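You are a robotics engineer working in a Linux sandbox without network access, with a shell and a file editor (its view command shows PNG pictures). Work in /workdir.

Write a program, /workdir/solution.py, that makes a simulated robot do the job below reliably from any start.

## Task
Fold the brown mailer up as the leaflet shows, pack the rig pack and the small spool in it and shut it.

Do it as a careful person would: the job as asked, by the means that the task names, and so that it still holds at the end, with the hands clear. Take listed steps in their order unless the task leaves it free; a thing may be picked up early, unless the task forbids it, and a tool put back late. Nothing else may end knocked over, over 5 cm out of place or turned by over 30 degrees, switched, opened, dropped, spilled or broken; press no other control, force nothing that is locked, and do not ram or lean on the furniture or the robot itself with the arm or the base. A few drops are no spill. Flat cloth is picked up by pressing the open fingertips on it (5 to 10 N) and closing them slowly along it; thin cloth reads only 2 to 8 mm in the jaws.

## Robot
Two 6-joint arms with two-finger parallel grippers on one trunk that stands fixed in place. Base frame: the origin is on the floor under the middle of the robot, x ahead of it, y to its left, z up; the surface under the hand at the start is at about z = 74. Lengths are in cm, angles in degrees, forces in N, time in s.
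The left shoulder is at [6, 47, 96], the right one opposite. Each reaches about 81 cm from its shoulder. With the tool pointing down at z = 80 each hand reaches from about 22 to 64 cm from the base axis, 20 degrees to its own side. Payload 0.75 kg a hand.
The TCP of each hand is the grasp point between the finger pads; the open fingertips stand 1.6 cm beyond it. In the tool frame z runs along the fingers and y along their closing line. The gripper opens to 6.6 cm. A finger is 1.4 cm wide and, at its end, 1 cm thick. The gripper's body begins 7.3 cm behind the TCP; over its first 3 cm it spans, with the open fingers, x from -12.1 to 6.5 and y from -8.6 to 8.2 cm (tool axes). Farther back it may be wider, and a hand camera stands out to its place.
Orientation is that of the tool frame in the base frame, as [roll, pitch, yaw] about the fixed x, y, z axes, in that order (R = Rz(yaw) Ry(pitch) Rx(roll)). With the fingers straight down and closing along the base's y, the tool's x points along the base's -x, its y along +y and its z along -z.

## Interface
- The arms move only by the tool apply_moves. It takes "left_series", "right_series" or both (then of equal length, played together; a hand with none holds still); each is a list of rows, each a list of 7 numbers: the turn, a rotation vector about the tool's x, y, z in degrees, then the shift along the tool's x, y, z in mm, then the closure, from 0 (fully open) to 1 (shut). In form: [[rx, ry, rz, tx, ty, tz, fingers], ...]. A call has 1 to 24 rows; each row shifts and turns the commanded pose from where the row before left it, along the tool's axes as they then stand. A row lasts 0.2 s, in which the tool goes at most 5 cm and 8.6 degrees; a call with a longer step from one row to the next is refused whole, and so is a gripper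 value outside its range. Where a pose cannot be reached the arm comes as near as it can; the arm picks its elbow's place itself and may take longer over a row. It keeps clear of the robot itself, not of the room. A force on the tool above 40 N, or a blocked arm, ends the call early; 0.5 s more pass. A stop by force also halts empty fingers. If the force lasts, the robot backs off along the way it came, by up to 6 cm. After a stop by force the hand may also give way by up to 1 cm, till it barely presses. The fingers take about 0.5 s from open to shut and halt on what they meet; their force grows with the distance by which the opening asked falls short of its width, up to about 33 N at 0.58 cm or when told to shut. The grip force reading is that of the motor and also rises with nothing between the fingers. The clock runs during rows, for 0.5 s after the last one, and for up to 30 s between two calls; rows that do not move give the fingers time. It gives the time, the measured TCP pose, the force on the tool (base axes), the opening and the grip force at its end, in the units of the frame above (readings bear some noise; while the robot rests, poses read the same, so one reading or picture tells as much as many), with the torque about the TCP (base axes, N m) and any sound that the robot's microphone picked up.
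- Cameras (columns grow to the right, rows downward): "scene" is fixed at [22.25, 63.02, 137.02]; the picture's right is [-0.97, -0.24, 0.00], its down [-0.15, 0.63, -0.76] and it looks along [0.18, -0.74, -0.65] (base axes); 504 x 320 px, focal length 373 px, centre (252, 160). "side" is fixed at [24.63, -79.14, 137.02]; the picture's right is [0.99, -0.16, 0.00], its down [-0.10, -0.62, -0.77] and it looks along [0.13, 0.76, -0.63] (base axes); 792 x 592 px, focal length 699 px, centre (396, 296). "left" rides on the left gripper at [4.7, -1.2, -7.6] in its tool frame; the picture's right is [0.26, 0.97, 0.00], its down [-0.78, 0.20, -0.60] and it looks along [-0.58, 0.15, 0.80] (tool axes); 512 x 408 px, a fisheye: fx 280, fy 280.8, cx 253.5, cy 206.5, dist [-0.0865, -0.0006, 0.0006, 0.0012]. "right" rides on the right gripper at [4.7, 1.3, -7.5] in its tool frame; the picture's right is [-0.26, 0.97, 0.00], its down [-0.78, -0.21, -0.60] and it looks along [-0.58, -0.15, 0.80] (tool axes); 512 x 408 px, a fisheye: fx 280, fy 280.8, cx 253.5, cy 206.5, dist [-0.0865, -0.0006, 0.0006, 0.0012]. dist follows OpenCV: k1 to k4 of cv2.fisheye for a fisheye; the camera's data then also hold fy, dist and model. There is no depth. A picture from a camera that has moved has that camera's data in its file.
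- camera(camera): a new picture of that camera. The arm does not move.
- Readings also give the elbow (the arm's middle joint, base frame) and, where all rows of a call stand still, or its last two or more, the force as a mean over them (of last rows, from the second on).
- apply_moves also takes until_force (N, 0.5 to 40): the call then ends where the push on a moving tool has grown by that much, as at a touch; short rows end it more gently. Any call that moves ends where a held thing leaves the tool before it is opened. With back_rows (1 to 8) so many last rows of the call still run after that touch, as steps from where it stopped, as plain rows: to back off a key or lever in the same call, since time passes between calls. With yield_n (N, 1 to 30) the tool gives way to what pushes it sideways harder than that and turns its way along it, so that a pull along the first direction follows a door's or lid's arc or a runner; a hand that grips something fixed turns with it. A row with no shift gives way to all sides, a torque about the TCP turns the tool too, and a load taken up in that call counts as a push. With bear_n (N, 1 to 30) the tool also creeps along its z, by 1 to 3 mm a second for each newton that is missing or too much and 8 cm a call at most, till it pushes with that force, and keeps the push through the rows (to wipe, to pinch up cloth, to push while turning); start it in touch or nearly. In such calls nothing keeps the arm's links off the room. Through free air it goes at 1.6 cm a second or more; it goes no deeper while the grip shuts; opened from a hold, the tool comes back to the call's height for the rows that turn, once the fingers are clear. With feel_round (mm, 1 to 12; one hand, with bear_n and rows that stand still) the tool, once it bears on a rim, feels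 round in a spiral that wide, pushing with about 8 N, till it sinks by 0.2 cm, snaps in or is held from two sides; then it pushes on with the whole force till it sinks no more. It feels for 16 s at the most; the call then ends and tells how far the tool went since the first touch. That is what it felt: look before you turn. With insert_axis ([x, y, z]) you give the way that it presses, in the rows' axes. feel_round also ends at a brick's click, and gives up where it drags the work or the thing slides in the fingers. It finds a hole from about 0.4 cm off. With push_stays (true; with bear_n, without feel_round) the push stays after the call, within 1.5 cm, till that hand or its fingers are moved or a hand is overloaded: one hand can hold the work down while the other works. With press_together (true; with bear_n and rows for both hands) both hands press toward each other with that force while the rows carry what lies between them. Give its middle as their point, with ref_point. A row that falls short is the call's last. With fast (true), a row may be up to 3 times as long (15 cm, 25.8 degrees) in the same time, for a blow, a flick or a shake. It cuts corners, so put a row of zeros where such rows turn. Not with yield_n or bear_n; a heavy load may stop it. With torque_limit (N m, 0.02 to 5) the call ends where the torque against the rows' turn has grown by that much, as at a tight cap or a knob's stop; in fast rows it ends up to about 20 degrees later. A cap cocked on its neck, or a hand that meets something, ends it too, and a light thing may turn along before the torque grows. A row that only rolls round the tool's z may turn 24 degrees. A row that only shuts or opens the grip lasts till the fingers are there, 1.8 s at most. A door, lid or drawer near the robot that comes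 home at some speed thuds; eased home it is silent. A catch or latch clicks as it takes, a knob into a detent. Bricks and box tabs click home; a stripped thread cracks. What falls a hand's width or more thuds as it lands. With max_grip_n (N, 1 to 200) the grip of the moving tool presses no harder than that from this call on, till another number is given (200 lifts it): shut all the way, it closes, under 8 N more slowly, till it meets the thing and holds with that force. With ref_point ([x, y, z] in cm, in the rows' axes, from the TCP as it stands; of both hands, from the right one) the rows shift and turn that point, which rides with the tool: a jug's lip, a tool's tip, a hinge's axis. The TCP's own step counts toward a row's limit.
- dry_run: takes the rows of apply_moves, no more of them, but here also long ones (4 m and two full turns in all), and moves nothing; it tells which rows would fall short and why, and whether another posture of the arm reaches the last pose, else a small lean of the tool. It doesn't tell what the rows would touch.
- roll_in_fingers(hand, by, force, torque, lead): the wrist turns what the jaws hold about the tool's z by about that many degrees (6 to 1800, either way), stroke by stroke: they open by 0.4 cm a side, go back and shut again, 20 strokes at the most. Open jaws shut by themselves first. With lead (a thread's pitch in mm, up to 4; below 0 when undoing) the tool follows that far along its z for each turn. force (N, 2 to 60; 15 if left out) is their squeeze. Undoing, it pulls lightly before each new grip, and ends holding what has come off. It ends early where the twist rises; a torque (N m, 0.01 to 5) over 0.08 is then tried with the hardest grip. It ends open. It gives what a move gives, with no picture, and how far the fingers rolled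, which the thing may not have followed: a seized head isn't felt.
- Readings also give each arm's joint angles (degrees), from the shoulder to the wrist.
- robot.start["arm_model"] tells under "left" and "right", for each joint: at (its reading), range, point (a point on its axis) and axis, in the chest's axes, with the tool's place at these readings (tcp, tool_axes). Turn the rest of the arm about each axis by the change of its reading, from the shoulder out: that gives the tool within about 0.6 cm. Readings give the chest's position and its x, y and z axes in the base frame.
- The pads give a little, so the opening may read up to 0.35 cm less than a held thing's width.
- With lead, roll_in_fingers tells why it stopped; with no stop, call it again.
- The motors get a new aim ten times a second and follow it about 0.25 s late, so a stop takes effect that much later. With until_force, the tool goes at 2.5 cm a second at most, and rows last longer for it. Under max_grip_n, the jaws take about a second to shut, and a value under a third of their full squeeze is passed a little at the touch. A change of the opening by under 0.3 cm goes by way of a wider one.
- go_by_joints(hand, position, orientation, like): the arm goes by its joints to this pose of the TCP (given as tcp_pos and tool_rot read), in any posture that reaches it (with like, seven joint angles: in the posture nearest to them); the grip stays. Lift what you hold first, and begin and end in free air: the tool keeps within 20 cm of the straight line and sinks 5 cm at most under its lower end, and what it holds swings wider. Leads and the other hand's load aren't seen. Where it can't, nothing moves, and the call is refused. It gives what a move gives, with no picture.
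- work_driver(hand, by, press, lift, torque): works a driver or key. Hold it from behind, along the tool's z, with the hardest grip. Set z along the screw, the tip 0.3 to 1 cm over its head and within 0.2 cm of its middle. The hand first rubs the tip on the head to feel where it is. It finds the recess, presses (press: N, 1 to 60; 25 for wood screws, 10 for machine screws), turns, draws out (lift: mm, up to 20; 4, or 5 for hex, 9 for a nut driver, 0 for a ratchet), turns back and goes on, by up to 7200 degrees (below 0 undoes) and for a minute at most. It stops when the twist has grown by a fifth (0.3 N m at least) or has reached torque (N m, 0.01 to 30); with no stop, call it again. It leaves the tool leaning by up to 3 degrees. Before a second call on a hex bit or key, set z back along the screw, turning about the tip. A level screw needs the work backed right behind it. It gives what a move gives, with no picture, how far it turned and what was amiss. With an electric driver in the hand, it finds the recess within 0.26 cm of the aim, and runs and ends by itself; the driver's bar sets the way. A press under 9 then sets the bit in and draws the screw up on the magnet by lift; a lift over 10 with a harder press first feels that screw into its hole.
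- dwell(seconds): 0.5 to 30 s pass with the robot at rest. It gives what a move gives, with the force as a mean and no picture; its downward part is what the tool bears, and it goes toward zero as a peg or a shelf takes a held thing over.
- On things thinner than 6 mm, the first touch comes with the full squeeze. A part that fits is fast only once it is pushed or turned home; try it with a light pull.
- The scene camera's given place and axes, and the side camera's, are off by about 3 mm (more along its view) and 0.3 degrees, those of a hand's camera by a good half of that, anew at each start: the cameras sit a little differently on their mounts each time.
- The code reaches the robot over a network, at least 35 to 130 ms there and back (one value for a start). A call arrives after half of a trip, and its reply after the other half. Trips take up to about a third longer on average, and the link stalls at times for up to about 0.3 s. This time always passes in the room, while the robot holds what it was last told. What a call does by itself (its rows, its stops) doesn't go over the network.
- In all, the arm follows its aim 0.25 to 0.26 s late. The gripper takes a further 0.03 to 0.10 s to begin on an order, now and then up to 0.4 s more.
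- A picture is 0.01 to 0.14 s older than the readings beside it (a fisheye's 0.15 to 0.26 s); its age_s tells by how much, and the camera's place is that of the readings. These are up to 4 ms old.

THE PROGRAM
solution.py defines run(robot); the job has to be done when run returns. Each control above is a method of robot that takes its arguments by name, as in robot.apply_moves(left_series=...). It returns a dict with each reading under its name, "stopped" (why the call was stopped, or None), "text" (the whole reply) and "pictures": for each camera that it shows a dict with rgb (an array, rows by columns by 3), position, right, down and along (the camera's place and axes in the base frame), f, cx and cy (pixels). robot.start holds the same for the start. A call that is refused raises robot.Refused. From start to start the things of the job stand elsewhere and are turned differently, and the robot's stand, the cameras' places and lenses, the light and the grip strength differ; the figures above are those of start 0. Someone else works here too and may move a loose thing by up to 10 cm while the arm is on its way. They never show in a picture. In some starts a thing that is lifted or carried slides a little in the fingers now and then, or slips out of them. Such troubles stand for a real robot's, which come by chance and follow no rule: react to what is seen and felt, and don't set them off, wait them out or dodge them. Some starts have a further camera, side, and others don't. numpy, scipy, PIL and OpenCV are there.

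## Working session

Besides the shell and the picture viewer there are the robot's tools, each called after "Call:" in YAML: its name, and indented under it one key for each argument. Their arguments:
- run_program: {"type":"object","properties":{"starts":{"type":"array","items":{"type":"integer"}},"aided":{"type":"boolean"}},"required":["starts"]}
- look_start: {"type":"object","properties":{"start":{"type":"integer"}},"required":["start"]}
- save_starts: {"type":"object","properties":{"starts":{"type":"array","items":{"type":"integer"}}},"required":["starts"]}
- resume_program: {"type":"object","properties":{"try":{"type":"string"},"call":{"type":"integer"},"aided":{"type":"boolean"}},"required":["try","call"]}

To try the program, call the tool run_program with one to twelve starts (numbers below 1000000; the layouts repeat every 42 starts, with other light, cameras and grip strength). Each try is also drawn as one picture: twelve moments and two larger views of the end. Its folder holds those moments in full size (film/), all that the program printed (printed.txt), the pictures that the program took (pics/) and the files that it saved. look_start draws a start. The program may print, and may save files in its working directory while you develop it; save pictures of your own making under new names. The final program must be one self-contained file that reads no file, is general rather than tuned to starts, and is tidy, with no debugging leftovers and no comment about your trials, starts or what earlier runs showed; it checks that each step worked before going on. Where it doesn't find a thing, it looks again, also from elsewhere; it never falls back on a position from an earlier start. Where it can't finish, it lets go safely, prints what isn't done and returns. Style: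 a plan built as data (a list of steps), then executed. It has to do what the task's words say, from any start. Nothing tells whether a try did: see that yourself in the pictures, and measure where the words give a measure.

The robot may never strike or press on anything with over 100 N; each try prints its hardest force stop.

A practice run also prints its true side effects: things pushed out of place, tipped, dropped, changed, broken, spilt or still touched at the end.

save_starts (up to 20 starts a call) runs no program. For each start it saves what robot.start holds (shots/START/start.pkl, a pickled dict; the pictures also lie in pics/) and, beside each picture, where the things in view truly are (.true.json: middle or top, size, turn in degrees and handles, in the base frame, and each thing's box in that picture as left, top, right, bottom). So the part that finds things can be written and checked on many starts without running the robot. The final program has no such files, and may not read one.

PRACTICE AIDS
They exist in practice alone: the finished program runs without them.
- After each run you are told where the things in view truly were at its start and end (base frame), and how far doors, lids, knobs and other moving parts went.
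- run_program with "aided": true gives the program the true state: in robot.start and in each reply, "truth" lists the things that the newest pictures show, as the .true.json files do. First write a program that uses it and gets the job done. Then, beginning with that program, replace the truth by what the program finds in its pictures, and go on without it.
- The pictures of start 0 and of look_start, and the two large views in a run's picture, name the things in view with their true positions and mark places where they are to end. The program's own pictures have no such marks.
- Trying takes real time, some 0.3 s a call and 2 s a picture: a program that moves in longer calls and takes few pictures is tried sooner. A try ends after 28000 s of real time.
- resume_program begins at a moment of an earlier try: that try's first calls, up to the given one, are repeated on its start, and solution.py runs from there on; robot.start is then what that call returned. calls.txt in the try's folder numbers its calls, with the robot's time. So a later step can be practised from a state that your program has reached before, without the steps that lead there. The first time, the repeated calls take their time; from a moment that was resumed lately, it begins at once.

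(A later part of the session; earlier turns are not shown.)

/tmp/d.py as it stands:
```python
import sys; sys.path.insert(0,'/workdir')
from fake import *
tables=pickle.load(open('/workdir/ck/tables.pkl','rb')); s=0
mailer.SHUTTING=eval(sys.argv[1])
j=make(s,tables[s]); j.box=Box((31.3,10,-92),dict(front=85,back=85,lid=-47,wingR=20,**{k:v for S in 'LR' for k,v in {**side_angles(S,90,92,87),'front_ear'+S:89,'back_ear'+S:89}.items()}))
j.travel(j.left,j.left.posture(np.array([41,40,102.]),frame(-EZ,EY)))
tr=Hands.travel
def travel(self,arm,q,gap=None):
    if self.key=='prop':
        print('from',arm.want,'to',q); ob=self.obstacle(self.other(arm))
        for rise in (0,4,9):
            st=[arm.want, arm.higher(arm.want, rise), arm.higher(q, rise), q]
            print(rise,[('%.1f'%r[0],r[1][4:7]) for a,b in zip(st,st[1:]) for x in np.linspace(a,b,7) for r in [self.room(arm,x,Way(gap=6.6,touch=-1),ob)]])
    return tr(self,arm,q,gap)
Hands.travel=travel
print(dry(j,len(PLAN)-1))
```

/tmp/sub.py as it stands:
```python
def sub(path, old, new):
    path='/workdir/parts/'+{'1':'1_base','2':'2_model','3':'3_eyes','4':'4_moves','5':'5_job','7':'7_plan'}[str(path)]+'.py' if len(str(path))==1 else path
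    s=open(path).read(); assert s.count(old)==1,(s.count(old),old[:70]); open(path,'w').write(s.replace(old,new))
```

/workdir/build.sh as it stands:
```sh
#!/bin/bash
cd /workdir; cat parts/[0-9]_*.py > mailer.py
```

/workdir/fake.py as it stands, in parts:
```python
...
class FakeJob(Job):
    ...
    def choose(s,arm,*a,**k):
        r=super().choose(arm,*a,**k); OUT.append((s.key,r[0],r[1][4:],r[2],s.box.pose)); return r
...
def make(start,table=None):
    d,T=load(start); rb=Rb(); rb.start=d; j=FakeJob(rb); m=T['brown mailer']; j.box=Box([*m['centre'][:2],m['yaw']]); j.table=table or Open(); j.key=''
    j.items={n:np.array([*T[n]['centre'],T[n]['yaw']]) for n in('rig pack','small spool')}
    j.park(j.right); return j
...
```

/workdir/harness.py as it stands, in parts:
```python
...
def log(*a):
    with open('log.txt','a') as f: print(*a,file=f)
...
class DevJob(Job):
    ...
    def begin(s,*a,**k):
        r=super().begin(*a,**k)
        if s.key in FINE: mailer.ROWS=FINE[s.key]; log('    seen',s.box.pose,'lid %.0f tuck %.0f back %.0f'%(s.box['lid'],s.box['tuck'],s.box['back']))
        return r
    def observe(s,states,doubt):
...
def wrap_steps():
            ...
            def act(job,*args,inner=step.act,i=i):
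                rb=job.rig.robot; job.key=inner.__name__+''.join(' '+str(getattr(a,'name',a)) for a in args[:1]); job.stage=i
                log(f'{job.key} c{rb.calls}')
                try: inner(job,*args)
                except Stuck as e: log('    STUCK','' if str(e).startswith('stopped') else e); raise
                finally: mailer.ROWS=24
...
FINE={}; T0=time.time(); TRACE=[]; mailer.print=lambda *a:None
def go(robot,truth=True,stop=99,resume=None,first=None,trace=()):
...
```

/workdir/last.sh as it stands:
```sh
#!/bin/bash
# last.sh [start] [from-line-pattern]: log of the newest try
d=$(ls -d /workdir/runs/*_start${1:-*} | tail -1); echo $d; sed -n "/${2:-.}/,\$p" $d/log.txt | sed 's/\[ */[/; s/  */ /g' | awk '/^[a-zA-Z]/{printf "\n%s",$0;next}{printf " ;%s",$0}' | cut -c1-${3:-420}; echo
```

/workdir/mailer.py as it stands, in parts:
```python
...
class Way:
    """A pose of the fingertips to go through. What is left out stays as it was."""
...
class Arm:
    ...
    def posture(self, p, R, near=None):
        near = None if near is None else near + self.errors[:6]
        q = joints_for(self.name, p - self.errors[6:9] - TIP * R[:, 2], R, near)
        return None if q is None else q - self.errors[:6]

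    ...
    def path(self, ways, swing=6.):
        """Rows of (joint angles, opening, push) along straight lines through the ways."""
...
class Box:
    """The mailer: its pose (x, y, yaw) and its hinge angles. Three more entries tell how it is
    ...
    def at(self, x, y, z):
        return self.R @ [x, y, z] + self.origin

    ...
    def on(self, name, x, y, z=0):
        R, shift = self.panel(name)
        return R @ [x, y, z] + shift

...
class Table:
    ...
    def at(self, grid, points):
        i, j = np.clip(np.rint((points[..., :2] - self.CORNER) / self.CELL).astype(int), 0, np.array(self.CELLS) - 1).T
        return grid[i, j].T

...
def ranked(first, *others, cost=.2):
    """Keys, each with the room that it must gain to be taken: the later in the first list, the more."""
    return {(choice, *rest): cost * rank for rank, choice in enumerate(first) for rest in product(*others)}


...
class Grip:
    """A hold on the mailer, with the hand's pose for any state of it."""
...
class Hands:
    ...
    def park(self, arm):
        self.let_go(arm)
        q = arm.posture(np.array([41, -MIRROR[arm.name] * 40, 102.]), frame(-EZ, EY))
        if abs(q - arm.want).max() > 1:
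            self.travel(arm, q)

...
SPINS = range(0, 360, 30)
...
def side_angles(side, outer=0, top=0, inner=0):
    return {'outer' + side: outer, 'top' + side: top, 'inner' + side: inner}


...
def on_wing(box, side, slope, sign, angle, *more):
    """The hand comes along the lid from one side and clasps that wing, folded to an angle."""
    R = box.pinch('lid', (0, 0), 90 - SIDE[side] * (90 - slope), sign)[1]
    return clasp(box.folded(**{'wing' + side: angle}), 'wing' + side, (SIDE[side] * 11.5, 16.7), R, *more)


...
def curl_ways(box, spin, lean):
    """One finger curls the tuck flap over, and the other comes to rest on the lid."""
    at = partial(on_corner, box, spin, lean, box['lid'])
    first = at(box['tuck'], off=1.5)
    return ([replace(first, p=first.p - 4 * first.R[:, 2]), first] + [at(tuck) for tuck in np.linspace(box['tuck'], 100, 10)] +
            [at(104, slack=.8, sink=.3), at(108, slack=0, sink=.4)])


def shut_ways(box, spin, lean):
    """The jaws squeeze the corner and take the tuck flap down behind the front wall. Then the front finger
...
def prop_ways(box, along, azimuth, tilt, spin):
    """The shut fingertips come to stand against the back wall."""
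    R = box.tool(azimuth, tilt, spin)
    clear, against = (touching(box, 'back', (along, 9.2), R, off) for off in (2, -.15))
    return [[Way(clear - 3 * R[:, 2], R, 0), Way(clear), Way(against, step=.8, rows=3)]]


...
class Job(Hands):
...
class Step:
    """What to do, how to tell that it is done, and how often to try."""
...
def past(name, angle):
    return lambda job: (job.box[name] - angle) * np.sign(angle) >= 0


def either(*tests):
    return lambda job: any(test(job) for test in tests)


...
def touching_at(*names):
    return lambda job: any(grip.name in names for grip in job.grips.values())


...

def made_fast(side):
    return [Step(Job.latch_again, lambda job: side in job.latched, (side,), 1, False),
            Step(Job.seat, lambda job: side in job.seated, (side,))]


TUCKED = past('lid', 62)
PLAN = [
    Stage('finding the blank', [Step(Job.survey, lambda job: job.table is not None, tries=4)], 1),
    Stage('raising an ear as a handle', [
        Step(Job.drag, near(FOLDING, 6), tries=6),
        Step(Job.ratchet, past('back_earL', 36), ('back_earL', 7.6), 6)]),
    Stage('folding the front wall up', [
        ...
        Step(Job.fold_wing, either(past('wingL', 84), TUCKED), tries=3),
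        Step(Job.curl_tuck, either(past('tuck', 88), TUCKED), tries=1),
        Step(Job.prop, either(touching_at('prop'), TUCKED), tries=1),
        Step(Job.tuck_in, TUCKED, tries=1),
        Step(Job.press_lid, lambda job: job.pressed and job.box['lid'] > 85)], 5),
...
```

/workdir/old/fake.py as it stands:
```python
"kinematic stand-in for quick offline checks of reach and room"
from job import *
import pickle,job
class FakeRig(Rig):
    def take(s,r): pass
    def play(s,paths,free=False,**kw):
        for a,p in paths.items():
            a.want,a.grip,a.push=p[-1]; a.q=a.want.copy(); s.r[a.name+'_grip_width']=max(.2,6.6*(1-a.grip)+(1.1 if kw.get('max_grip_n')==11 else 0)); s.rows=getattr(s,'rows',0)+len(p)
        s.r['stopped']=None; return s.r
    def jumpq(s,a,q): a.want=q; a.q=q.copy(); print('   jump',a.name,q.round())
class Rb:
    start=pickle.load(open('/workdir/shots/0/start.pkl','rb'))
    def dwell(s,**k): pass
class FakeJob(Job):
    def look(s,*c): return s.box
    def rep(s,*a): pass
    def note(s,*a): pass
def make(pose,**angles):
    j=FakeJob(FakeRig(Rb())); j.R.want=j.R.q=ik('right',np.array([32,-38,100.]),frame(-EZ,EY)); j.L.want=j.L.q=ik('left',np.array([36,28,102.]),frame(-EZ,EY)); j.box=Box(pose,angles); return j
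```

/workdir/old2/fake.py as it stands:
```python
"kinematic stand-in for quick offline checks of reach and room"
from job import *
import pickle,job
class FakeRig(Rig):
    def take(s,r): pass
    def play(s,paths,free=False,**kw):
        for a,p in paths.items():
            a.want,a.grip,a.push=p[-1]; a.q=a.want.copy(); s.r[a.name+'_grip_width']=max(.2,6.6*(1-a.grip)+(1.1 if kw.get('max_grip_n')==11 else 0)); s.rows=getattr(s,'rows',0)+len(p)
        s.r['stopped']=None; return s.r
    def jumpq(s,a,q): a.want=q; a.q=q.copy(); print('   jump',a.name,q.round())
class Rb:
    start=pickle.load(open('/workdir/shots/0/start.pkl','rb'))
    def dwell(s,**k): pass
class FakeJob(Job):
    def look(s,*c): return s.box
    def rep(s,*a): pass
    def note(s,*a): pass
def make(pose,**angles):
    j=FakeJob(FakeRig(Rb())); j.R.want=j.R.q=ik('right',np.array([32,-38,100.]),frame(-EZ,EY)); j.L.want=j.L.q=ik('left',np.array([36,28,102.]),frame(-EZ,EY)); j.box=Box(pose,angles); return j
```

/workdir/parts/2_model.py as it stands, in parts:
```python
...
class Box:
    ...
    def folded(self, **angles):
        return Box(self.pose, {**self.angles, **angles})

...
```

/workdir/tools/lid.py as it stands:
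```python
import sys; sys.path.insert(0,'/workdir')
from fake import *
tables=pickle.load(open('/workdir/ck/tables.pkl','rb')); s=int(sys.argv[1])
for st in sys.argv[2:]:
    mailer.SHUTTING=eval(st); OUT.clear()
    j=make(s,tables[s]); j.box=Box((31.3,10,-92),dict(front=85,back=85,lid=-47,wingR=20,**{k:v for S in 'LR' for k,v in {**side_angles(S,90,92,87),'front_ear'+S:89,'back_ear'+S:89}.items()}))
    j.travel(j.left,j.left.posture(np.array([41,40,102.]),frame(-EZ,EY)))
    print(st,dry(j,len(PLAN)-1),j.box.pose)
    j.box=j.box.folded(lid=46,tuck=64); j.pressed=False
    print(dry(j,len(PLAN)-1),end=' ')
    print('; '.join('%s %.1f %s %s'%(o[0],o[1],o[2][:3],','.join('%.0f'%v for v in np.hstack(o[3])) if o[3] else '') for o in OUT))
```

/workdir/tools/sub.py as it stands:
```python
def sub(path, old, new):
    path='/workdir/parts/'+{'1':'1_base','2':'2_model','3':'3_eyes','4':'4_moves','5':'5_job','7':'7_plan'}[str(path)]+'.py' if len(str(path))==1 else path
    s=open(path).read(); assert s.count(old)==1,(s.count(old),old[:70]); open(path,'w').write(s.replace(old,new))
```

```bash
cd /workdir && cat > /tmp/e.py <<'E'
from sub import sub
sub(5,"[[Way(clear - 3 * R[:, 2], R, 0), Way(clear),","[[Way(clear + box.R @ [13 - along, 1, 2], R, 0), Way(clear),")
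E
PYTHONPATH=tools python /tmp/e.py && ./build.sh && OMP_NUM_THREADS=1 python /tmp/d.py "(32,9,-96)"; OMP_NUM_THREADS=1 python tools/lid.py 0 "(32,9,-96)" "(32,7,-96)" "(31,9,-92)" "(33,10,-102)" "(34,11,-100)" "(33,8,-90)" 2>&1 | cut -c1-700
```

```text
from [ 44.   29.6 121.7 133.7  50.6   7.7] to [ 31.3  47.   88.5  75.5  61.  -43.4]
0 [('4.2', 'mai'), ('4.2', 'mai'), ('4.2', 'mai'), ('4.2', 'mai'), ('4.2', 'mai'), ('4.2', 'mai'), ('4.2', 'mai'), ('4.2', 'mai'), ('3.6', 'mai'), ('3.1', 'mai'), ('2.9', 'mai'), ('3.0', 'mai'), ('3.5', 'mai'), ('2.3', 'tab'), ('2.3', 'tab'), ('2.3', 'tab'), ('2.3', 'tab'), ('2.3', 'tab'), ('2.3', 'tab'), ('2.3', 'tab'), ('2.3', 'tab')]
4 [('4.2', 'mai'), ('4.1', 'mai'), ('3.8', 'mai'), ('3.8', 'mai'), ('3.9', 'mai'), ('3.6', 'oth'), ('2.8', 'oth'), ('2.8', 'oth'), ('1.6', 'oth'), ('1.4', 'oth'), ('1.9', 'oth'), ('2.9', 'oth'), ('4.2', 'mai'), ('5.4', 'mai'), ('5.4', 'mai'), ('5.3', 'mai'), ('5.1', 'tab'), ('4.4', 'tab'), ('3.7', 'tab'), ('3.0', 'tab'), ('2.3', 'tab')]
9 [('4.2', 'mai'), ('3.7', 'mai'), ('3.8', 'mai'), ('1.9', 'oth'), ('0.6', 'oth'), ('0.3', 'oth'), ('0.5', 'oth'), ('0.5', 'oth'), ('-0.5', 'oth'), ('-1.1', 'oth'), ('-1.0', 'oth'), ('-1.0', 'oth'), ('0.4', 'oth'), ('3.3', 'oth'), ('3.3', 'oth'), ('4.5', 'oth'), ('5.1', 'mai'), ('5.2', 'mai'), ('5.3', 'mai'), ('3.9', 'tab'), ('2.3', 'tab')]
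None
(32,9,-96) None [ 32.   9. -96.]
curl_tuck: the left arm has no room for the other arm at [ 32.   9. -96.] hold_lid 1.5 joi 170,7,1; clasp_lid 1.5 joi 18,-1; fold_wing 1.2 joi 10,1; curl_tuck 0.3 oth 90,12; prop 1.0 joi 1,25,60,210; press_lid 1.5 joi 90; hold_down 1.5 joi 30,180; clasp_lid 1.5 joi 26,1; curl_tuck -1.0 oth 90,12
(32,7,-96) curl_tuck: the left arm has no room for the joints at [ 32.   7. -96.] [ 32.   7. -96.]
None hold_lid 1.5 joi 170,7,1; clasp_lid 1.5 joi 18,-1; fold_wing 1.2 joi 10,1; curl_tuck -99.0 joi ; curl_tuck 0.3 oth 90,12; prop 1.0 joi 1,25,60,210; press_lid 1.5 joi 90
(31,9,-92) None [ 31.   9. -92.]
curl_tuck: the left arm has no room for the other arm at [ 31.   9. -92.] hold_lid 1.5 joi 170,7,1; clasp_lid 1.5 joi 18,-1; fold_wing 1.2 joi 10,1; curl_tuck 0.3 oth 90,12; prop 0.9 mai 1,25,50,120; press_lid 1.5 joi 90; hold_down 1.5 joi 30,180; clasp_lid 1.5 joi 26,1; curl_tuck -1.0 oth 90,12
(33,10,-102) curl_tuck: the left arm has no room for the joints at [  33.   10. -102.] [  33.   10. -102.]
None hold_lid 1.5 joi 170,7,1; clasp_lid 1.5 joi 18,-1; fold_wing 1.2 joi 10,1; curl_tuck -99.0 joi ; curl_tuck 0.3 oth 90,12; prop 1.0 joi 1,25,60,210; press_lid 1.5 joi 90
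(34,11,-100) curl_tuck: the left arm has no room for the joints at [  34.   11. -100.] [  34.   11. -100.]
None hold_lid 1.5 joi 170,7,1; clasp_lid 1.5 joi 18,-1; fold_wing 1.2 joi 10,1; curl_tuck -99.0 joi ; curl_tuck 0.3 oth 90,12; prop 0.9 mai 1,25,50,120; press_lid 1.5 joi 90
(33,8,-90) None [ 33.   8. -90.]
curl_tuck: the left arm has no room for the other arm at [ 33.   8. -90.] hold_lid 1.5 joi 170,7,1; clasp_lid 1.5 joi 18,-1; fold_wing 1.2 joi 10,1; curl_tuck 0.3 oth 90,12; prop 1.0 joi 2,18,60,180; press_lid 1.5 joi 90; hold_down 1.5 joi 30,180; clasp_lid 1.5 joi 26,1; curl_tuck -1.0 oth 90,12
```

```bash
cd /workdir && cat > /tmp/e.py <<'E'
from sub import sub
sub(5,"([replace(first, p=first.p - 4 * first.R[:, 2]), first] + [at(tuck)","([replace(first, p=first.p - 2.5 * first.R[:, 2]), first] + [at(tuck)")
sub(5,"'tuck', (0, 24.75)","'tuck', (MIDDLE, 24.75)")
sub(5,"state.on('lid', 0, 16.8,","state.on('lid', MIDDLE, 16.8,")
sub(5,"SPINS = range(0, 360, 30)\n","SPINS = range(0, 360, 30)\nMIDDLE = -1     # where along the mailer the lid is shut\n")
E
PYTHONPATH=tools python /tmp/e.py && ./build.sh; cat > /tmp/r.py <<'E'
import sys; sys.path.insert(0,'/workdir')
from fake import *
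j=make(0,None); j.park(j.left)
base=dict(front=85,back=85,wingR=103,wingL=95,**{k:v for S in 'LR' for k,v in {**side_angles(S,90,92,87),'front_ear'+S:89,'back_ear'+S:89}.items()})
for yaw in eval(sys.argv[1]):
  for x in (30,32,34):
    out=[]
    for y in (7,9,11,13):
        j.box=Box((x,y,yaw),dict(base,lid=18,wingR=174))
        w=on_wing(j.box,'R',18,1,178,0); j.right.want=j.right.posture(w.p,w.R); j.right.gap=0
        r=j.choose(j.left,lambda *k:(curl_ways(j.box,*k),*shut_ways(j.box,*k)),list(product((90,270),(0,12,-12,20,-20))),['tuck','lid','wingR'])
        o='%.1f %s %s'%(r[0],r[1][4:6],r[2] and r[2][1])
        if r[2]:
            w=curl_ways(j.box,*r[2])[-1]; j.left.want=j.left.posture(w.p,w.R); j.left.gap=w.gap; j.box=j.box.folded(tuck=108,wingR=103)
            r=j.choose(j.right,lambda *k:prop_ways(j.box,*k),ranked((0,1.5,3), (18, 25), (50, 60, 70), SPINS, cost=.15),['back'],1)
            o+=' / %.1f %s %s'%(r[0],r[1][4:6],r[2] and r[2][0])
        out.append('%-26s'%o)
    print(yaw,x,'|'.join(out))
E
(OMP_NUM_THREADS=1 python /tmp/r.py "(-84,-90)" > /tmp/a.txt &  OMP_NUM_THREADS=1 python /tmp/r.py "(-96,-102)" > /tmp/b.txt; wait; cat /tmp/a.txt /tmp/b.txt)
```

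```text
-84 30 0.5 st 20 / 1.0 jo 3      |0.5 st 20 / 1.0 jo 3      |0.5 st 20 / 0.9 jo 3      |0.5 st 20 / -99.0 jo None 
-84 32 1.0 st 20 / 1.0 jo 3      |1.0 st 20 / 0.9 jo 3      |1.0 jo 20 / 0.0 jo 3      |0.6 jo 20 / -99.0 jo None 
-84 34 1.5 jo 20 / 0.8 jo 3      |1.2 jo 20 / -99.0 jo None |0.8 jo 20 / -99.0 jo None |0.4 jo 20 / -99.0 jo None 
-90 30 0.5 st 20 / 1.0 jo 0      |0.5 st 20 / 1.0 jo 1.5    |0.4 ot 12 / 1.0 jo 3      |0.4 ot 12 / 1.0 jo 3      
-90 32 0.9 jo 20 / 1.0 jo 1.5    |0.5 jo 20 / 1.0 jo 3      |0.4 ot 12 / 1.0 jo 3      |0.4 ot 12 / 0.6 jo 3      
-90 34 0.8 jo 20 / 1.0 jo 3      |0.4 jo 20 / 1.0 jo 3      |0.4 ot 12 / 0.6 jo 3      |0.4 ot 12 / -99.0 jo None 
-96 30 0.4 ot 12 / 1.0 jo 0      |0.4 ot 12 / 1.0 jo 0      |0.4 ot 12 / 0.9 jo 0      |0.4 ot 12 / 1.0 ma 1.5    
-96 32 0.4 ot 12 / 1.0 jo 0      |0.4 ot 12 / 0.9 jo 0      |0.4 ot 12 / 1.0 ma 1.5    |0.4 ot 12 / 1.0 jo 3      
-96 34 0.1 jo 20 / 1.0 jo 1.5    |0.4 ot 12 / 1.0 ma 1.5    |0.4 ot 12 / 1.0 jo 3      |0.4 ot 12 / 1.0 jo 3      
-102 30 0.4 ot 12 / 1.0 jo 0      |0.4 ot 12 / 1.0 jo 0      |0.4 ot 12 / 1.0 jo 0      |0.4 ot 12 / 1.0 jo 0      
-102 32 -99.0 jo None             |0.4 ot 12 / 1.0 jo 0      |0.4 ot 12 / 1.0 jo 0      |0.4 ot 12 / 1.0 jo 1.5    
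-102 34 -99.0 jo None             |-99.0 jo None             |0.4 ot 12 / 1.0 jo 1.5    |0.3 jo 12 / 1.0 jo 3      
```

```bash
cd /workdir && cat > /tmp/e.py <<'E'
from sub import sub
sub(5,"MIDDLE = -1  ","MIDDLE = -1.5")
sub(5,"ranked((1, 2.5, 4), (18, 25)","ranked((0, 1.5, 3), (18, 25)")
sub(5,"product((10, 4, 18, 26), (1, -1))","ranked((14, 18, 8, 23), (1, -1))")
sub(5,"(33, 12.5, -90)","(31.5, 9.5, -96)")
sub(5,"product((90, 270), (0, 12, -12)), ['tuck'","product((90, 270), (0, 12, -12, 18)), ['tuck'")
E
PYTHONPATH=tools python /tmp/e.py && ./build.sh; grep -n "MIDDLE =" mailer.py; OMP_NUM_THREADS=1 python tools/lid.py 0 "(31.5,9.5,-96)" "(32.5,10.5,-99)" "(33,12,-92)" 2>&1 | cut -c1-700; OMP_NUM_THREADS=1 python tools/lid.py 33 "(31.5,9.5,-96)";OMP_NUM_THREADS=1 python tools/lid.py 15 "(31.5,9.5,-96)"; cat scan.py
```

```text
1277:MIDDLE = -1.5   # where along the mailer the lid is shut
(31.5,9.5,-96) None [ 31.5   9.5 -96. ]
None hold_lid 1.5 joi 170,7,1; clasp_lid 1.5 joi 14,-1; fold_wing 1.2 joi 10,1; curl_tuck 1.3 sta 90,12; prop 0.9 joi 0,25,60,30; press_lid 1.5 joi 90; hold_down 1.5 joi 30,180; clasp_lid 1.5 joi 14,1; curl_tuck 1.3 sta 90,12; prop 0.9 joi 0,25,60,30; press_lid 1.5 joi 90
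(32.5,10.5,-99) None [ 32.5  10.5 -99. ]
None hold_lid 1.5 joi 170,7,1; clasp_lid 1.5 joi 14,-1; fold_wing 1.2 joi 10,1; curl_tuck 1.3 joi 90,12; prop 1.0 joi 2,25,60,210; press_lid 1.5 joi 90; hold_down 1.5 joi 30,180; clasp_lid 1.5 joi 14,1; curl_tuck 1.3 joi 90,12; prop 0.9 joi 0,25,60,30; press_lid 1.5 joi 90
(33,12,-92) None [ 33.  12. -92.]
None hold_lid 1.5 joi 170,7,1; clasp_lid 1.5 joi 14,-1; fold_wing 1.2 joi 10,1; curl_tuck 1.5 joi 90,12; prop 1.0 joi 3,18,50,90; press_lid 1.5 joi 90; hold_down 1.5 joi 30,180; clasp_lid 1.5 joi 14,-1; curl_tuck 1.5 joi 90,12; prop 1.0 joi 3,18,50,90; press_lid 1.5 joi 90
(31.5,9.5,-96) None [ 31.5  12.5 -92. ]
None hold_lid 1.5 joi 170,7,1; clasp_lid 1.5 joi 14,1; fold_wing 1.2 joi 10,1; curl_tuck 1.1 sta 90,12; prop 1.0 joi 3,18,50,0; press_lid 1.5 joi 90; hold_down 1.5 joi 30,180; clasp_lid 1.5 joi 14,1; curl_tuck 1.1 sta 90,12; prop 1.0 joi 3,18,50,0; press_lid 1.5 joi 90
(31.5,9.5,-96) None [ 34.5   9.5 -92. ]
None hold_lid 1.5 joi 170,7,1; clasp_lid 1.5 joi 14,1; fold_wing 1.2 joi 10,1; curl_tuck 1.5 joi 90,12; prop 1.0 joi 3,18,50,0; press_lid 1.5 joi 90; hold_down 1.5 joi 30,180; clasp_lid 1.5 joi 14,1; curl_tuck 1.5 joi 90,12; prop 1.0 joi 3,18,50,0; press_lid 1.5 joi 90
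import sys; sys.path.insert(0,'/workdir')
from fake import *
tables=pickle.load(open('/workdir/ck/tables.pkl','rb'))
_ap=Job.approach; CH=[]
def approach(s,arm,*a,**k):
    try: return _ap(s,arm,*a,**k)
    finally: CH.append(OUT[-1])
Job.approach=approach
for s in map(int,sys.argv[1:]):
    j=make(s,tables[s]); CH.clear(); t=time.time()
    try: why=dry(j)
    except Exception as e: why=traceback.format_exc()[-300:]
    low={}
    for k,r,what,key,pose in CH:
        if r<(-.15 if k[:4] in("rais",) else .25): low[k]='%.1f %s'%(r,what[:6])
    print(s,'%ds'%(time.time()-t),'; '.join(f'{k} {v}' for k,v in low.items()),'=> '+why if why else '',flush=True)
```

```bash
cd /workdir && cat > /tmp/e.py <<'E'
from sub import sub
sub(7,"either(past('tuck', 88), TUCKED)","either(has_corner, TUCKED)")
sub(7,"Step(Job.prop, either(touching_at('prop'), TUCKED), tries=1)","Step(Job.prop, either(touching_at('prop'), TUCKED), tries=1, needed=False)")
sub(7,"def made_fast(side):","""def has_corner(job):
    return touching_at('corner')(job) and job.box['tuck'] > 85


def made_fast(side):""")
sub(5,"""        keys = ranked((0, 1.5, 3), (18, 25), (50, 60, 70), SPINS, cost=.15)
        _, (ways,) = self.begin(self.right, lambda *key: prop_ways(self.box, *key), keys, ['back'], 1)
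        self.go(self.right, *ways)
        self.grips[self.right] = Grip('prop', None, 0, 6)
""","""        plan = lambda *key: prop_ways(self.box, *key)
        room, _, key, _, _ = self.choose(self.right, plan, ranked((0, 1.5, 3, 5), (18, 25), (50, 60, 70), SPINS, cost=.15), ['back'], 1)
        if room > -.4:
            _, (ways,) = self.begin(self.right, plan, [key], ['back'], 1)
            self.go(self.right, *ways)
            self.grips[self.right] = Grip('prop', None, 0, 6)
""")
sub(7,"Step(Job.tuck_in, TUCKED, tries=1)","Step(Job.tuck_in, TUCKED, tries=1)")
sub('harness.py',"""                try: inner(job,*args)""","""                if job.key in FINE: mailer.ROWS=FINE[job.key]
                try: inner(job,*args)""")
sub('harness.py',"""        if s.key in FINE: mailer.ROWS=FINE[s.key]; log('    seen',s.box.pose,'lid %.0f tuck %.0f back %.0f'%(s.box['lid'],s.box['tuck'],s.box['back']))
""","")
E
PYTHONPATH=tools python /tmp/e.py && ./build.sh; OMP_NUM_THREADS=1 python tools/lid.py 0 "(31.5,9.5,-96)" | cut -c1-300
cat > solution.py <<'E'
import sys; sys.path.insert(0,'/workdir')
from harness import *
def run(robot):
    for st in PLAN: st.rounds=min(st.rounds,3)
    PLAN[-1].rounds=2
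    FINE['tuck_in']=7
    go(robot,truth='rescue',trace=['clasp_lid'])
E
```

```text
(31.5,9.5,-96) None [ 31.5   9.5 -96. ]
None hold_lid 1.5 joi 170,7,1; clasp_lid 1.5 joi 14,-1; fold_wing 1.2 joi 10,1; curl_tuck 1.3 sta 90,12; prop 0.9 joi 0,25,60,30; prop 0.9 joi 0,25,60,30; press_lid 1.5 joi 90; hold_down 1.5 joi 30,180; clasp_lid 1.5 joi 14,1; curl_tuck 1.3 sta 90,12; prop 0.9 joi 0,25,60,30; prop 0.9 joi 0,25,60,30
```

Call:
run_program:
  starts: [45,51,52,57]
  aided: true

```text
start 45: the program ran to its end; ended at 325 s after 226 calls; force stops 2, the hardest at 40 N; side effects: none; picture: runs/086_start45/film.png
truly, at the start (base frame, cm): brown mailer middle [42.2, 9.3, 74.1], turned -62.0 degrees; rig pack middle [48.8, -25.0, 75.7], turned 10.0 degrees; brown mailer inside top [42.5, 9.5, 74.3], turned -62.0 degrees; small spool middle [50.5, -34.1, 75.7], turned 10.0 degrees; order board middle [49.6, -29.4, 74.4], turned 10.0 degrees; brown mailer front wall middle [35.1, 5.5, 74.1], turned to 0.0 degrees (shut 90.0, open 0.0); brown mailer left front ear middle [30.1, 15.0, 74.1], turned to -0.0 degrees (shut 90.0, open 0.0); brown mailer left outer wall middle [36.6, 19.6, 74.1], turned to -0.0 degrees (shut 90.0, open 0.0); brown mailer left wall top middle [35.1, 22.5, 74.1], turned to -0.0 degrees (shut 90.0, open 0.0); red beaded hook middle [50.9, -46.2, 75.6], turned -76.0 degrees; blue beaded hook middle [41.2, -47.6, 75.6], turned -96.0 degrees; brown mailer right front ear middle [40.3, -3.9, 74.1], turned to -0.0 degrees (shut 90.0, open 0.0); brown mailer back wall middle [49.3, 13.1, 74.1], turned to -0.0 degrees (shut 90.0, open 0.0); brown mailer left inner wall middle [33.6, 25.3, 74.1], turned to -0.0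 degrees (shut 90.0, open 0.0); brown mailer left back ear middle [44.1, 22.5, 74.1], turned to 0.0 degrees (shut 90.0, open 0.0); yellow beaded hook middle [32.7, -45.8, 75.6], turned -82.0 degrees
truly, at the end (base frame, cm): brown mailer middle [44.3, 20.1, 74.2], turned -86.0 degrees; rig pack middle [48.8, -25.0, 75.7], turned 10.0 degrees; brown mailer inside top [44.7, 20.1, 74.3], turned -86.0 degrees; small spool middle [50.5, -34.1, 75.7], turned 10.0 degrees; brown mailer left front ear middle [36.9, 30.4, 76.4], turned to 0.2 degrees (shut 90.0, open 0.0); brown mailer left inner wall middle [43.1, 38.2, 74.2], turned to -0.0 degrees (shut 90.0, open 0.0); brown mailer left wall top middle [43.3, 35.0, 74.2], turned to -0.0 degrees (shut 90.0, open 0.0); brown mailer left outer wall middle [43.5, 31.8, 74.2], turned to 0.0 degrees (shut 90.0, open 0.0); blue beaded hook middle [41.2, -47.6, 75.6], turned -96.0 degrees; brown mailer left back ear middle [51.5, 30.6, 75.8], turned to 45.6 degrees (shut 90.0, open 0.0); yellow beaded hook middle [32.7, -45.8, 75.6], turned -82.0 degrees; red beaded hook middle [50.9, -46.2, 75.6], turned -76.0 degrees; brown mailer front wall middle [37.5, 19.6, 76.5], turned to 55.1 degrees (shut 90.0, open 0.0); order board middle [49.6, -29.4, 74.4], turned 10.0 degrees; yellow rig braid middle [34.0, -56.3, 75.0]; blue rig braid middle [42.0, -57.8, 75.0]
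truly, parts that move: brown mailer front wall turns from 90 (shut) to 0 (open) degrees: 0 at the start, 0 to 121.3 on the way, 55.1 at the end; brown mailer left front ear turns from 90 (shut) to 0 (open) degrees: -0 at the start, -0 to 0.2 on the way, 0.2 at the end; brown mailer left outer wall turns from 90 (shut) to 0 (open) degrees: -0 at the start, -0 to 0.3 on the way, 0 at the end; brown mailer left wall top turns from 90 (shut) to 0 (open) degrees: -0 at the start, -0.1 to -0 on the way, -0 at the end; brown mailer right front ear turns from 90 (shut) to 0 (open) degrees: -0 at the start, -6.4 to 1.3 on the way, -1.3 at the end; brown mailer back wall turns from 90 (shut) to 0 (open) degrees: -0 at the start, -0.1 to 0.1 on the way, -0 at the end; brown mailer left inner wall turns from 90 (shut) to 0 (open) degrees: -0 at the start, -0 to -0 on the way, -0 at the end; brown mailer left back ear turns from 90 (shut) to 0 (open) degrees: 0 at the start, 0 to 81.6 on the way, 45.6 at the end
FAILED folding the front wall up

start 51: the program ran to its end; ended at 791 s after 536 calls; force stops 0; side effects: none; picture: runs/086_start51/film.png
truly, at the start (base frame, cm): brown mailer middle [41.8, 16.6, 74.1], turned -67.0 degrees; rig pack middle [46.1, -23.7, 75.7], turned 179.0 degrees; brown mailer inside top [42.2, 16.7, 74.3], turned -67.0 degrees; small spool middle [46.2, -14.4, 75.7], turned 179.0 degrees; brown mailer front wall middle [34.4, 13.5, 74.1], turned to 0.0 degrees (shut 90.0, open 0.0); order board middle [46.1, -19.2, 74.4], turned 179.0 degrees; brown mailer left front ear middle [30.3, 23.4, 74.1], turned to -0.0 degrees (shut 90.0, open 0.0); brown mailer right front ear middle [38.6, 3.6, 74.1], turned to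 -0.0 degrees (shut 90.0, open 0.0); brown mailer left outer wall middle [37.2, 27.4, 74.1], turned to -0.0 degrees (shut 90.0, open 0.0); brown mailer right inner wall middle [48.8, -0.2, 74.1], turned to -0.0 degrees (shut 90.0, open 0.0); brown mailer right wall top middle [47.6, 2.7, 74.1], turned to -0.0 degrees (shut 90.0, open 0.0); brown mailer left wall top middle [36.0, 30.4, 74.1], turned to -0.0 degrees (shut 90.0, open 0.0); brown mailer right outer wall middle [46.3, 5.7, 74.1], turned to -0.0 degrees (shut 90.0, open 0.0); brown mailer left inner wall middle [34.8, 33.3, 74.1], turned to -0.0 degrees (shut 90.0, open 0.0); brown mailer back wall middle [49.2, 19.7, 74.1], turned to -0.0 degrees (shut 90.0, open 0.0); brown mailer left back ear middle [44.9, 29.5, 74.1], turned to 0.0 degrees (shut 90.0, open 0.0)
truly, at the end (base frame, cm): brown mailer middle [31.5, 10.8, 74.1], turned -100.0 degrees; blue beaded hook middle [41.2, -37.6, 75.6], turned -96.0 degrees; yellow beaded hook middle [32.7, -35.8, 75.6], turned -82.0 degrees; red beaded hook middle [50.9, -36.2, 75.6], turned -76.0 degrees; blue rig braid middle [42.0, -47.8, 75.0]; yellow rig braid middle [34.1, -46.3, 75.0]; rig parts board middle [42.0, -47.5, 74.7], turned -90.0 degrees; red rig braid middle [50.8, -46.9, 75.0]; yellow lead weight middle [34.6, -54.7, 75.7], turned -104.0 degrees; brown mailer left wall top middle [33.0, 19.2, 79.9], turned to 92.4 degrees (shut 90.0, open 0.0); blue lead weight middle [42.0, -57.2, 75.7], turned -80.0 degrees; red lead weight middle [51.0, -55.7, 75.7], turned -95.0 degrees; brown mailer left outer wall middle [33.0, 19.5, 77.1], turned to 89.5 degrees (shut 90.0, open 0.0); brown mailer left lid wing middle [33.2, 18.2, 77.6], turned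 to 93.9 degrees (shut 90.0, open 0.0); brown mailer left inner wall middle [32.9, 18.8, 77.1], turned to 86.9 degrees (shut 90.0, open 0.0); brown mailer left front ear middle [29.8, 19.7, 77.1], turned to 89.4 degrees (shut 90.0, open 0.0)
truly, parts that move: brown mailer front wall turns from 90 (shut) to 0 (open) degrees: 0 at the start, 0 to 151.9 on the way, 84.4 at the end; brown mailer left front ear turns from 90 (shut) to 0 (open) degrees: -0 at the start, -40.2 to 158.6 on the way, 89.4 at the end; brown mailer right front ear turns from 90 (shut) to 0 (open) degrees: -0 at the start, -40.2 to 141 on the way, 89.4 at the end; brown mailer left outer wall turns from 90 (shut) to 0 (open) degrees: -0 at the start, -0 to 90.5 on the way, 89.5 at the end; brown mailer right inner wall turns from 90 (shut) to 0 (open) degrees: -0 at the start, -0.1 to 109.3 on the way, 86.8 at the end; brown mailer right wall top turns from 90 (shut) to 0 (open) degrees: -0 at the start, -0.2 to 98 on the way, 92.5 at the end; brown mailer left wall top turns from 90 (shut) to 0 (open) degrees: -0 at the start, -0.1 to 98.6 on the way, 92.4 at the end; brown mailer right outer wall turns from 90 (shut) to 0 (open) degrees: -0 at the start, -0.5 to 90.5 on the way, 89.5 at the end

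start 52: the program ran to its end; ended at 210 s after 176 calls; force stops 0; side effects: none; picture: runs/086_start52/film.png
truly, at the start (base frame, cm): brown mailer middle [36.9, 19.1, 74.1], turned -121.0 degrees; rig pack middle [39.0, -18.9, 75.7], turned 80.0 degrees; brown mailer inside top [37.2, 18.9, 74.3], turned -121.0 degrees; small spool middle [48.1, -20.5, 75.7], turned 80.0 degrees; brown mailer right inner wall middle [27.6, 3.5, 74.1], turned to -0.0 degrees (shut 90.0, open 0.0); brown mailer right back ear middle [38.2, 5.9, 74.1], turned to 0.0 degrees (shut 90.0, open 0.0); brown mailer right wall top middle [29.2, 6.2, 74.1], turned to -0.0 degrees (shut 90.0, open 0.0); order board middle [43.4, -19.7, 74.4], turned 80.0 degrees; brown mailer right lid wing middle [45.6, 2.5, 74.1], turned to 0.0 degrees (shut 90.0, open 0.0); brown mailer right outer wall middle [30.9, 9.0, 74.1], turned to -0.0 degrees (shut 90.0, open 0.0); brown mailer front wall middle [30.0, 23.2, 74.1], turned to 0.0 degrees (shut 90.0, open 0.0); brown mailer right front ear middle [24.6, 13.9, 74.1], turned to -0.0 degrees (shut 90.0, open 0.0); brown mailer left front ear middle [35.6, 32.4, 74.1], turned to -0.0 degrees (shut 90.0, open 0.0); brown mailer back wall middle [43.8, 15.0, 74.1], turned to -0.0 degrees (shut 90.0, open 0.0); brown mailer left outer wall middle [42.9, 29.2, 74.1], turned to -0.0 degrees (shut 90.0, open 0.0); brown mailer lid middle [50.6, 11.0, 74.1], turned to -0.0 degrees (shut 90.0, open 0.0)
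truly, at the end (base frame, cm): brown mailer middle [38.9, 18.4, 74.1], turned -112.0 degrees; rig pack middle [39.0, -18.9, 75.7], turned 80.0 degrees; brown mailer inside top [39.2, 18.2, 74.3], turned -112.0 degrees; small spool middle [48.1, -20.5, 75.7], turned 80.0 degrees; blue beaded hook middle [41.2, -37.6, 75.6], turned -96.0 degrees; yellow beaded hook middle [32.7, -35.8, 75.6], turned -82.0 degrees; blue rig braid middle [42.0, -47.8, 75.0]; brown mailer left inner wall middle [45.6, 35.2, 74.2], turned to 0.0 degrees (shut 90.0, open 0.0); red beaded hook middle [50.9, -36.2, 75.6], turned -76.0 degrees; yellow rig braid middle [34.0, -46.3, 75.0]; rig parts board middle [42.0, -47.5, 74.7], turned -90.0 degrees; brown mailer left wall top middle [44.4, 32.3, 74.2], turned to 0.0 degrees (shut 90.0, open 0.0); brown mailer left front ear middle [35.5, 31.3, 74.2], turned to 0.0 degrees (shut 90.0, open 0.0); brown mailer left outer wall middle [43.2, 29.3, 74.2], turned to 0.1 degrees (shut 90.0, open 0.0); red rig braid middle [50.8, -46.9, 75.0]; yellow lead weight middle [34.6, -54.7, 75.7], turned -104.0 degrees
truly, parts that move: brown mailer right inner wall turns from 90 (shut) to 0 (open) degrees: -0 at the start, -0 to -0 on the way, -0 at the end; brown mailer right back ear turns from 90 (shut) to 0 (open) degrees: 0 at the start, 0 to 0 on the way, 0 at the end; brown mailer right wall top turns from 90 (shut) to 0 (open) degrees: -0 at the start, -0 to -0 on the way, -0 at the end; brown mailer right lid wing turns from 90 (shut) to 0 (open) degrees: 0 at the start, 0 to 0 on the way, 0 at the end; brown mailer right outer wall turns from 90 (shut) to 0 (open) degrees: -0 at the start, -0 to -0 on the way, 0 at the end; brown mailer front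 wall turns from 90 (shut) to 0 (open) degrees: 0 at the start, 0 to 0.1 on the way, 0.1 at the end; brown mailer right front ear turns from 90 (shut) to 0 (open) degrees: -0 at the start, -0 to -0 on the way, 0 at the end; brown mailer left front ear turns from 90 (shut) to 0 (open) degrees: -0 at the start, -0 to -0 on the way, 0 at the end
FAILED raising an ear as a handle

start 57: the program ran to its end; ended at 694 s after 450 calls; force stops 0; side effects: none; picture: runs/086_start57/film.png
truly, at the start (base frame, cm): brown mailer middle [39.6, 14.5, 74.1], turned -63.0 degrees; rig pack middle [42.2, -14.9, 75.7], turned 35.0 degrees; brown mailer inside top [40.0, 14.7, 74.3], turned -63.0 degrees; small spool middle [47.5, -22.5, 75.7], turned 35.0 degrees; brown mailer front wall middle [32.5, 10.9, 74.1], turned to 0.0 degrees (shut 90.0, open 0.0); brown mailer left front ear middle [27.7, 20.5, 74.1], turned to -0.0 degrees (shut 90.0, open 0.0); brown mailer right front ear middle [37.4, 1.4, 74.1], turned to -0.0 degrees (shut 90.0, open 0.0); brown mailer left outer wall middle [34.3, 25.0, 74.1], turned to -0.0 degrees (shut 90.0, open 0.0); order board middle [44.8, -18.6, 74.4], turned 35.0 degrees; brown mailer back wall middle [46.8, 18.2, 74.1], turned to -0.0 degrees (shut 90.0, open 0.0); brown mailer left wall top middle [32.8, 27.9, 74.1], turned to -0.0 degrees (shut 90.0, open 0.0); brown mailer right outer wall middle [44.9, 4.1, 74.1], turned to -0.0 degrees (shut 90.0, open 0.0); brown mailer right inner wall middle [47.8, -1.6, 74.1], turned to -0.0 degrees (shut 90.0, open 0.0); brown mailer right wall top middle [46.4, 1.2, 74.1], turned to -0.0 degrees (shut 90.0, open 0.0); brown mailer left back ear middle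 [41.8, 27.7, 74.1], turned to 0.0 degrees (shut 90.0, open 0.0); brown mailer left inner wall middle [31.4, 30.7, 74.1], turned to -0.0 degrees (shut 90.0, open 0.0)
truly, at the end (base frame, cm): brown mailer middle [35.6, 10.5, 74.1], turned -105.0 degrees; yellow beaded hook middle [37.7, -35.8, 75.6], turned -82.0 degrees; blue beaded hook middle [46.2, -37.6, 75.6], turned -96.0 degrees; yellow rig braid middle [39.0, -46.3, 75.0]; blue rig braid middle [47.0, -47.8, 75.0]; rig parts board middle [47.0, -47.5, 74.7], turned -90.0 degrees; brown mailer left wall top middle [37.8, 18.8, 80.0], turned to 89.4 degrees (shut 90.0, open 0.0); yellow lead weight middle [39.6, -54.7, 75.7], turned -104.0 degrees; red beaded hook middle [55.9, -36.2, 75.6], turned -76.0 degrees; red rig braid middle [55.8, -46.9, 75.0]; brown mailer left outer wall middle [37.9, 19.1, 77.1], turned to 89.5 degrees (shut 90.0, open 0.0); blue lead weight middle [47.0, -57.2, 75.7], turned -80.0 degrees; brown mailer left front ear middle [34.7, 19.6, 77.1], turned to 89.4 degrees (shut 90.0, open 0.0); brown mailer left lid wing middle [37.9, 17.8, 77.8], turned to 93.8 degrees (shut 90.0, open 0.0); brown mailer left inner wall middle [37.7, 18.4, 77.1], turned to 89.9 degrees (shut 90.0, open 0.0); red lead weight middle [56.0, -55.7, 75.7], turned -95.0 degrees
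truly, parts that move: brown mailer front wall turns from 90 (shut) to 0 (open) degrees: 0 at the start, 0 to 150.8 on the way, 84 at the end; brown mailer left front ear turns from 90 (shut) to 0 (open) degrees: -0 at the start, -36.2 to 150 on the way, 89.4 at the end; brown mailer right front ear turns from 90 (shut) to 0 (open) degrees: -0 at the start, -36.2 to 148.8 on the way, 89.4 at the end; brown mailer left outer wall turns from 90 (shut) to 0 (open) degrees: -0 at the start, -0 to 90.6 on the way, 89.5 at the end; brown mailer back wall turns from 90 (shut) to 0 (open) degrees: -0 at the start, -0.1 to 134.1 on the way, 87.9 at the end; brown mailer left wall top turns from 90 (shut) to 0 (open) degrees: -0 at the start, -0.1 to 98.4 on the way, 89.4 at the end; brown mailer right outer wall turns from 90 (shut) to 0 (open) degrees: -0 at the start, -0.1 to 90.4 on the way, 89.5 at the end; brown mailer right inner wall turns from 90 (shut) to 0 (open) degrees: -0 at the start, -0 to 109.5 on the way, 87.8 at the end
```

```bash
cd /workdir; for s in 51 57; do sed -n '/^hold_lid/,$p' runs/086_start$s/log.txt | cut -c1-150; done; ./last.sh 45 . 300; ./last.sh 52 . 300
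```

```text
hold_lid c452
    170,7.41,1 
    @456  tR=91 iR=88  <tL+6>
    @462 31.8,9.1,-96 lid=-2  <tR-6>
clasp_lid c464
    14,1 
    ~r w0.73/6 F9,-1,2 wR=172 lid=-2 tR=93 beR=89 back=84 tL=92 iR=87 oR=90 iL=87 oL=90 feR=89 feL=89 front=84
    ~r w0.66/26 F7,-2,-3 
    ~r w0.64/25 F-2,2,1 lid=1
    @475 32.0,10.0,-98 lid=1 wR=172  <lid+6>
fold_wing c478
    10,1 
    @480    <lid+6>
    @487  wL=94  
curl_tuck c490
    @492 31.1,10.1,-97 lid=18  
    90,12 
    @504  lid=23 tuck=103 wR=103  <wR+5>
prop c507
    0,25,60,30 
tuck_in c513
    =514 -98.0 0 lid 36 5.9,5.9 tuck 116 0.7,14.4 wR 103 | front -1.1,12.4 rear 2.7,11.7 w3.85/2 F0,4 R0.00/26
    =515 -99.0 0 lid 65 6.0,5.9 tuck 116 -2.6,10.9 wR 103 | front -3.1,8.3 rear 0.5,9.6 w3.85/2 F0,1 R0.00/26
    =516 -100.0 0 lid 79 5.9,5.9 tuck 106 -3.7,8.6 wR 103 | front -4.0,7.1 rear -0.1,8.0 w3.98/6 F-2,3 R0.00/25
    =517 -100.0 0 lid 95 5.2,5.9 tuck 84 -4.8,5.5 wR 101 | front -6.0,6.8 rear -0.5,6.3 w5.59/0 F-1,6 R0.00/26
    =519 -100.0 0 lid 95 5.2,5.9 tuck 84 -4.8,5.5 wR 101 | front -5.8,14.7 rear -0.3,14.1 w5.58/0 F0,-1 R0.00/26
    =520 -100.0 0 lid 95 5.2,5.9 tuck 84 -4.8,5.5 wR 101 | front -5.8,14.9 rear -0.3,14.3 w5.58/0 F0,-1 R0.00/25
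    =521 -100.0 0 lid 95 5.2,5.9 tuck 84 -4.8,5.5 wR 101 | front -5.7,15.0 rear -0.2,14.4 w5.58/0 F0,-2 R0.00/26
    =522 -100.0 0 lid 95 5.2,5.9 tuck 84 -4.8,5.5 wR 101 | front -5.7,15.0 rear -0.2,14.4 w5.58/0 F1,-1 R0.00/25
    @523 31.5,10.5,-100 back=88 lid=95 tuck=84  
press_lid c525
    90 
ALL DONE
end call 535 t=786 real=1870/1721
hold_lid c328
    170,7.41,1 
    @332  tR=91 iR=88  
    @338 35.5,9.3,-96 lid=-2 TILT2 <tR-7>
clasp_lid c340
    14,1 
    @343   TILT2 <tR-6>
    ~r w0.61/4 F8,-1,0 wR=172 tR=92 beR=89 iR=88 oR=89 tL=90 back=84 beL=89 iL=90
    ~r w0.54/26 F8,-1,-4 
    ~r w0.51/26 F0,1,-1 feR=89
    @351 35.7,10.7,-99 lid=2 wR=172 TILT1 <tR-6>
fold_wing c354
    10,1 
    @363  wL=94 TILT1 
curl_tuck c366
    @368 35.3,11.0,-98 lid=15 TILT1 <wR-13>
     -99.0 joints
    STUCK the left arm has no room for the joints
    @373 34.9,11.5,-102 back=90 lid=1 wR=104  <LOST>
    RESCUE
hold_down c376
    22,270 
    @382  back=84  
clasp_lid c385
    refused go_by_joints it found no way there; nothing moved
    14,1 
    @392  back=90  
    ~r w0.75/12 F8,0,4 feL=91 oL=90 wL=94
    ~r w0.70/26 F5,1,-2 
    ~r w0.63/26 F2,-1,3 
    @400 35.2,10.4,-97 back=86 wR=172  
curl_tuck c403
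    @405  lid=16  
    90,12 
    @417 36.4,10.3,-98 lid=25 tuck=86 wR=103  
prop c420
    1.5,18,50,300 
tuck_in c426
    =427 -101.0 0 lid 35 5.6,5.9 tuck 116 0.6,14.5 wR 103 | front -1.1,12.5 rear 2.8,12.0 w3.89/2 F1,4 R0.02/20
    =428 -103.0 0 lid 60 6.0,5.9 tuck 112 -2.3,11.4 wR 103 | front -3.0,8.7 rear 0.5,10.0 w3.76/2 F-1,1 R0.02/20
    =429 -105.0 0 lid 74 5.9,5.9 tuck 96 -3.5,9.2 wR 103 | front -4.0,7.5 rear -0.3,8.5 w3.88/4 F-2,2 R0.02/20
    =430 -105.0 0 lid 83 5.5,5.9 tuck 92 -4.3,7.4 wR 103 | front -5.7,7.7 rear -0.2,7.2 w5.56/0 F-4,13 R0.02/21
    =432 -104.0 0 lid 84 5.4,5.9 tuck 92 -4.4,7.3 wR 103 | front -6.0,14.7 rear -0.4,14.2 w5.60/0 F-1,-1 R0.02/20
    =433 -105.0 0 lid 84 5.3,5.9 tuck 92 -4.4,7.3 wR 103 | front -6.0,14.9 rear -0.4,14.3 w5.60/0 F0,-2 R0.02/21
    =434 -105.0 0 lid 84 5.3,5.9 tuck 92 -4.4,7.3 wR 103 | front -5.9,15.0 rear -0.3,14.4 w5.60/0 F1,-1 R0.02/21
    =435 -105.0 0 lid 84 5.3,5.9 tuck 92 -4.4,7.3 wR 103 | front -5.9,15.0 rear -0.3,14.5 w5.60/0 F0,-1 R0.02/21
    @436 36.5,10.6,-105 lid=84 tuck=92  
press_lid c438
    90 
    @440    <oR+5>
    @446  lid=92 tuck=86  
ALL DONE
end call 448 t=686 real=1683/1542
/workdir/runs/086_start45

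survey c0 ; blank off [0. 0.2 0. ] ; scene 1 [0.5 -0.5 -0.1 0. -0. -0.1] rms [0.01, 0.03, 0.03, 0.07, 0.08, 0.02] ; right 7 [-0.4 -0.1 -0.3 1.3 -1.1 4.3 -0.5 0.1 -0.2 -0. -0.1 -0. ] rms [0.17, 0.11, 0.04, 0.15, 0.29, 0.16] ; left 7 [-0.1 -0.2 0.3 -0.9 0.3 0.2 -0. 0.1 0.1 0.1 -0.1 -0. ] rms [0.07, 0.
drag c30 ; 3,180  ; @32 42.2,9.5,-62  ; @36 37.0,17.3,-70 
ratchet back_earL c38 ; 180,0  ; @48 beL=23 
ratchet back_earL c50 ; 180,0  ; @60 37.7,16.2,-71 beL=39 
carry c62 ; 180,2.2,-1 0.2 table ; @71 36.0,18.7,-83 beL=42 
ratchet front c73 ; 0,0  ; @83 36.5,18.6,-82 
ratchet front c85 ; 0,0  ; @95 37.3,18.4,-82 front=4 
ratchet front c97 ; 0,0  ; @106 38.5,18.4,-81 
ratchet front c108 ; 0,0  ; stop 116 row 5 (left hand): 40 N  ; STUCK 
crease_front c121 ; 11.5,35,180  ; 9,180,0 0.4 stand ; stop 136 row 5 (left hand): 40 N  ; STUCK 
ratchet front c143 ; 180,0  ; @155 front=15 
ratchet front c158 ; 180,0  ; @168 39.8,18.3,-81 front=27 
crease_front c171 ; 13,45,180  ; 14,210,15  ; @187 44.6,18.5,-94 front=70 
carry c192 ; 180,2.2,-1 0.4 table ; @194 feR=-3  ; @201 36.1,19.0,-83 beL=46 
crease_front c203 ; 11.5,35,180  ; @205 feR=1  ; 19,30,15  ; @219 44.4,20.1,-86 front=53 feR=-6 <front+9 feL-17 feR-9> ; RESCUE
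FAILED folding the front wall up
end call 224 t=318 real=688/614

/workdir/runs/086_start52

survey c0 ; blank off [0.5 0.1 0. ] ; scene 1 [-0. 0. -0.1 0. 0. 0.1] rms [0.02, 0.02, 0.04, 0.01, 0.06, 0.05] ; right 7 [0.2 -0.2 -0.1 -0.3 -2.1 2.1 -0.2 0. -0.2 0. -0. -0. ] rms [0.08, 0.05, 0.02, 0.08, 0.26, 0.06] ; left 7 [-0.2 -0. -0.7 0.8 -0.2 -2.5 0.2 0.3 -0.1 0. -0.1 -0.1] rms [0.07, 0.06, 0
drag c31 ; 3,180  ; @33 37.4,19.2,-121  ; @37 38.2,18.7,-117 
drag c39 ; 3,180  ; @45 38.9,18.2,-113 
drag c47 ; 3,180 
drag c55 ; 3,180 
drag c63 ; 3,180 
drag c71 ; 3,180 
drag c79 ; 3,180 
drag c87 ; 3,180 
drag c95 ; 3,180 
drag c103 ; 3,180 
drag c111 ; 3,180 
drag c119 ; 3,180 
drag c127 ; 3,180 
drag c135 ; 3,180 
drag c143 ; 3,180 
drag c151 ; 3,180 
drag c159 ; 3,180  ; @165 39.3,18.5,-112 
drag c167 ; 3,180 
FAILED raising an ear as a handle
end call 175 t=206 real=464/412
```

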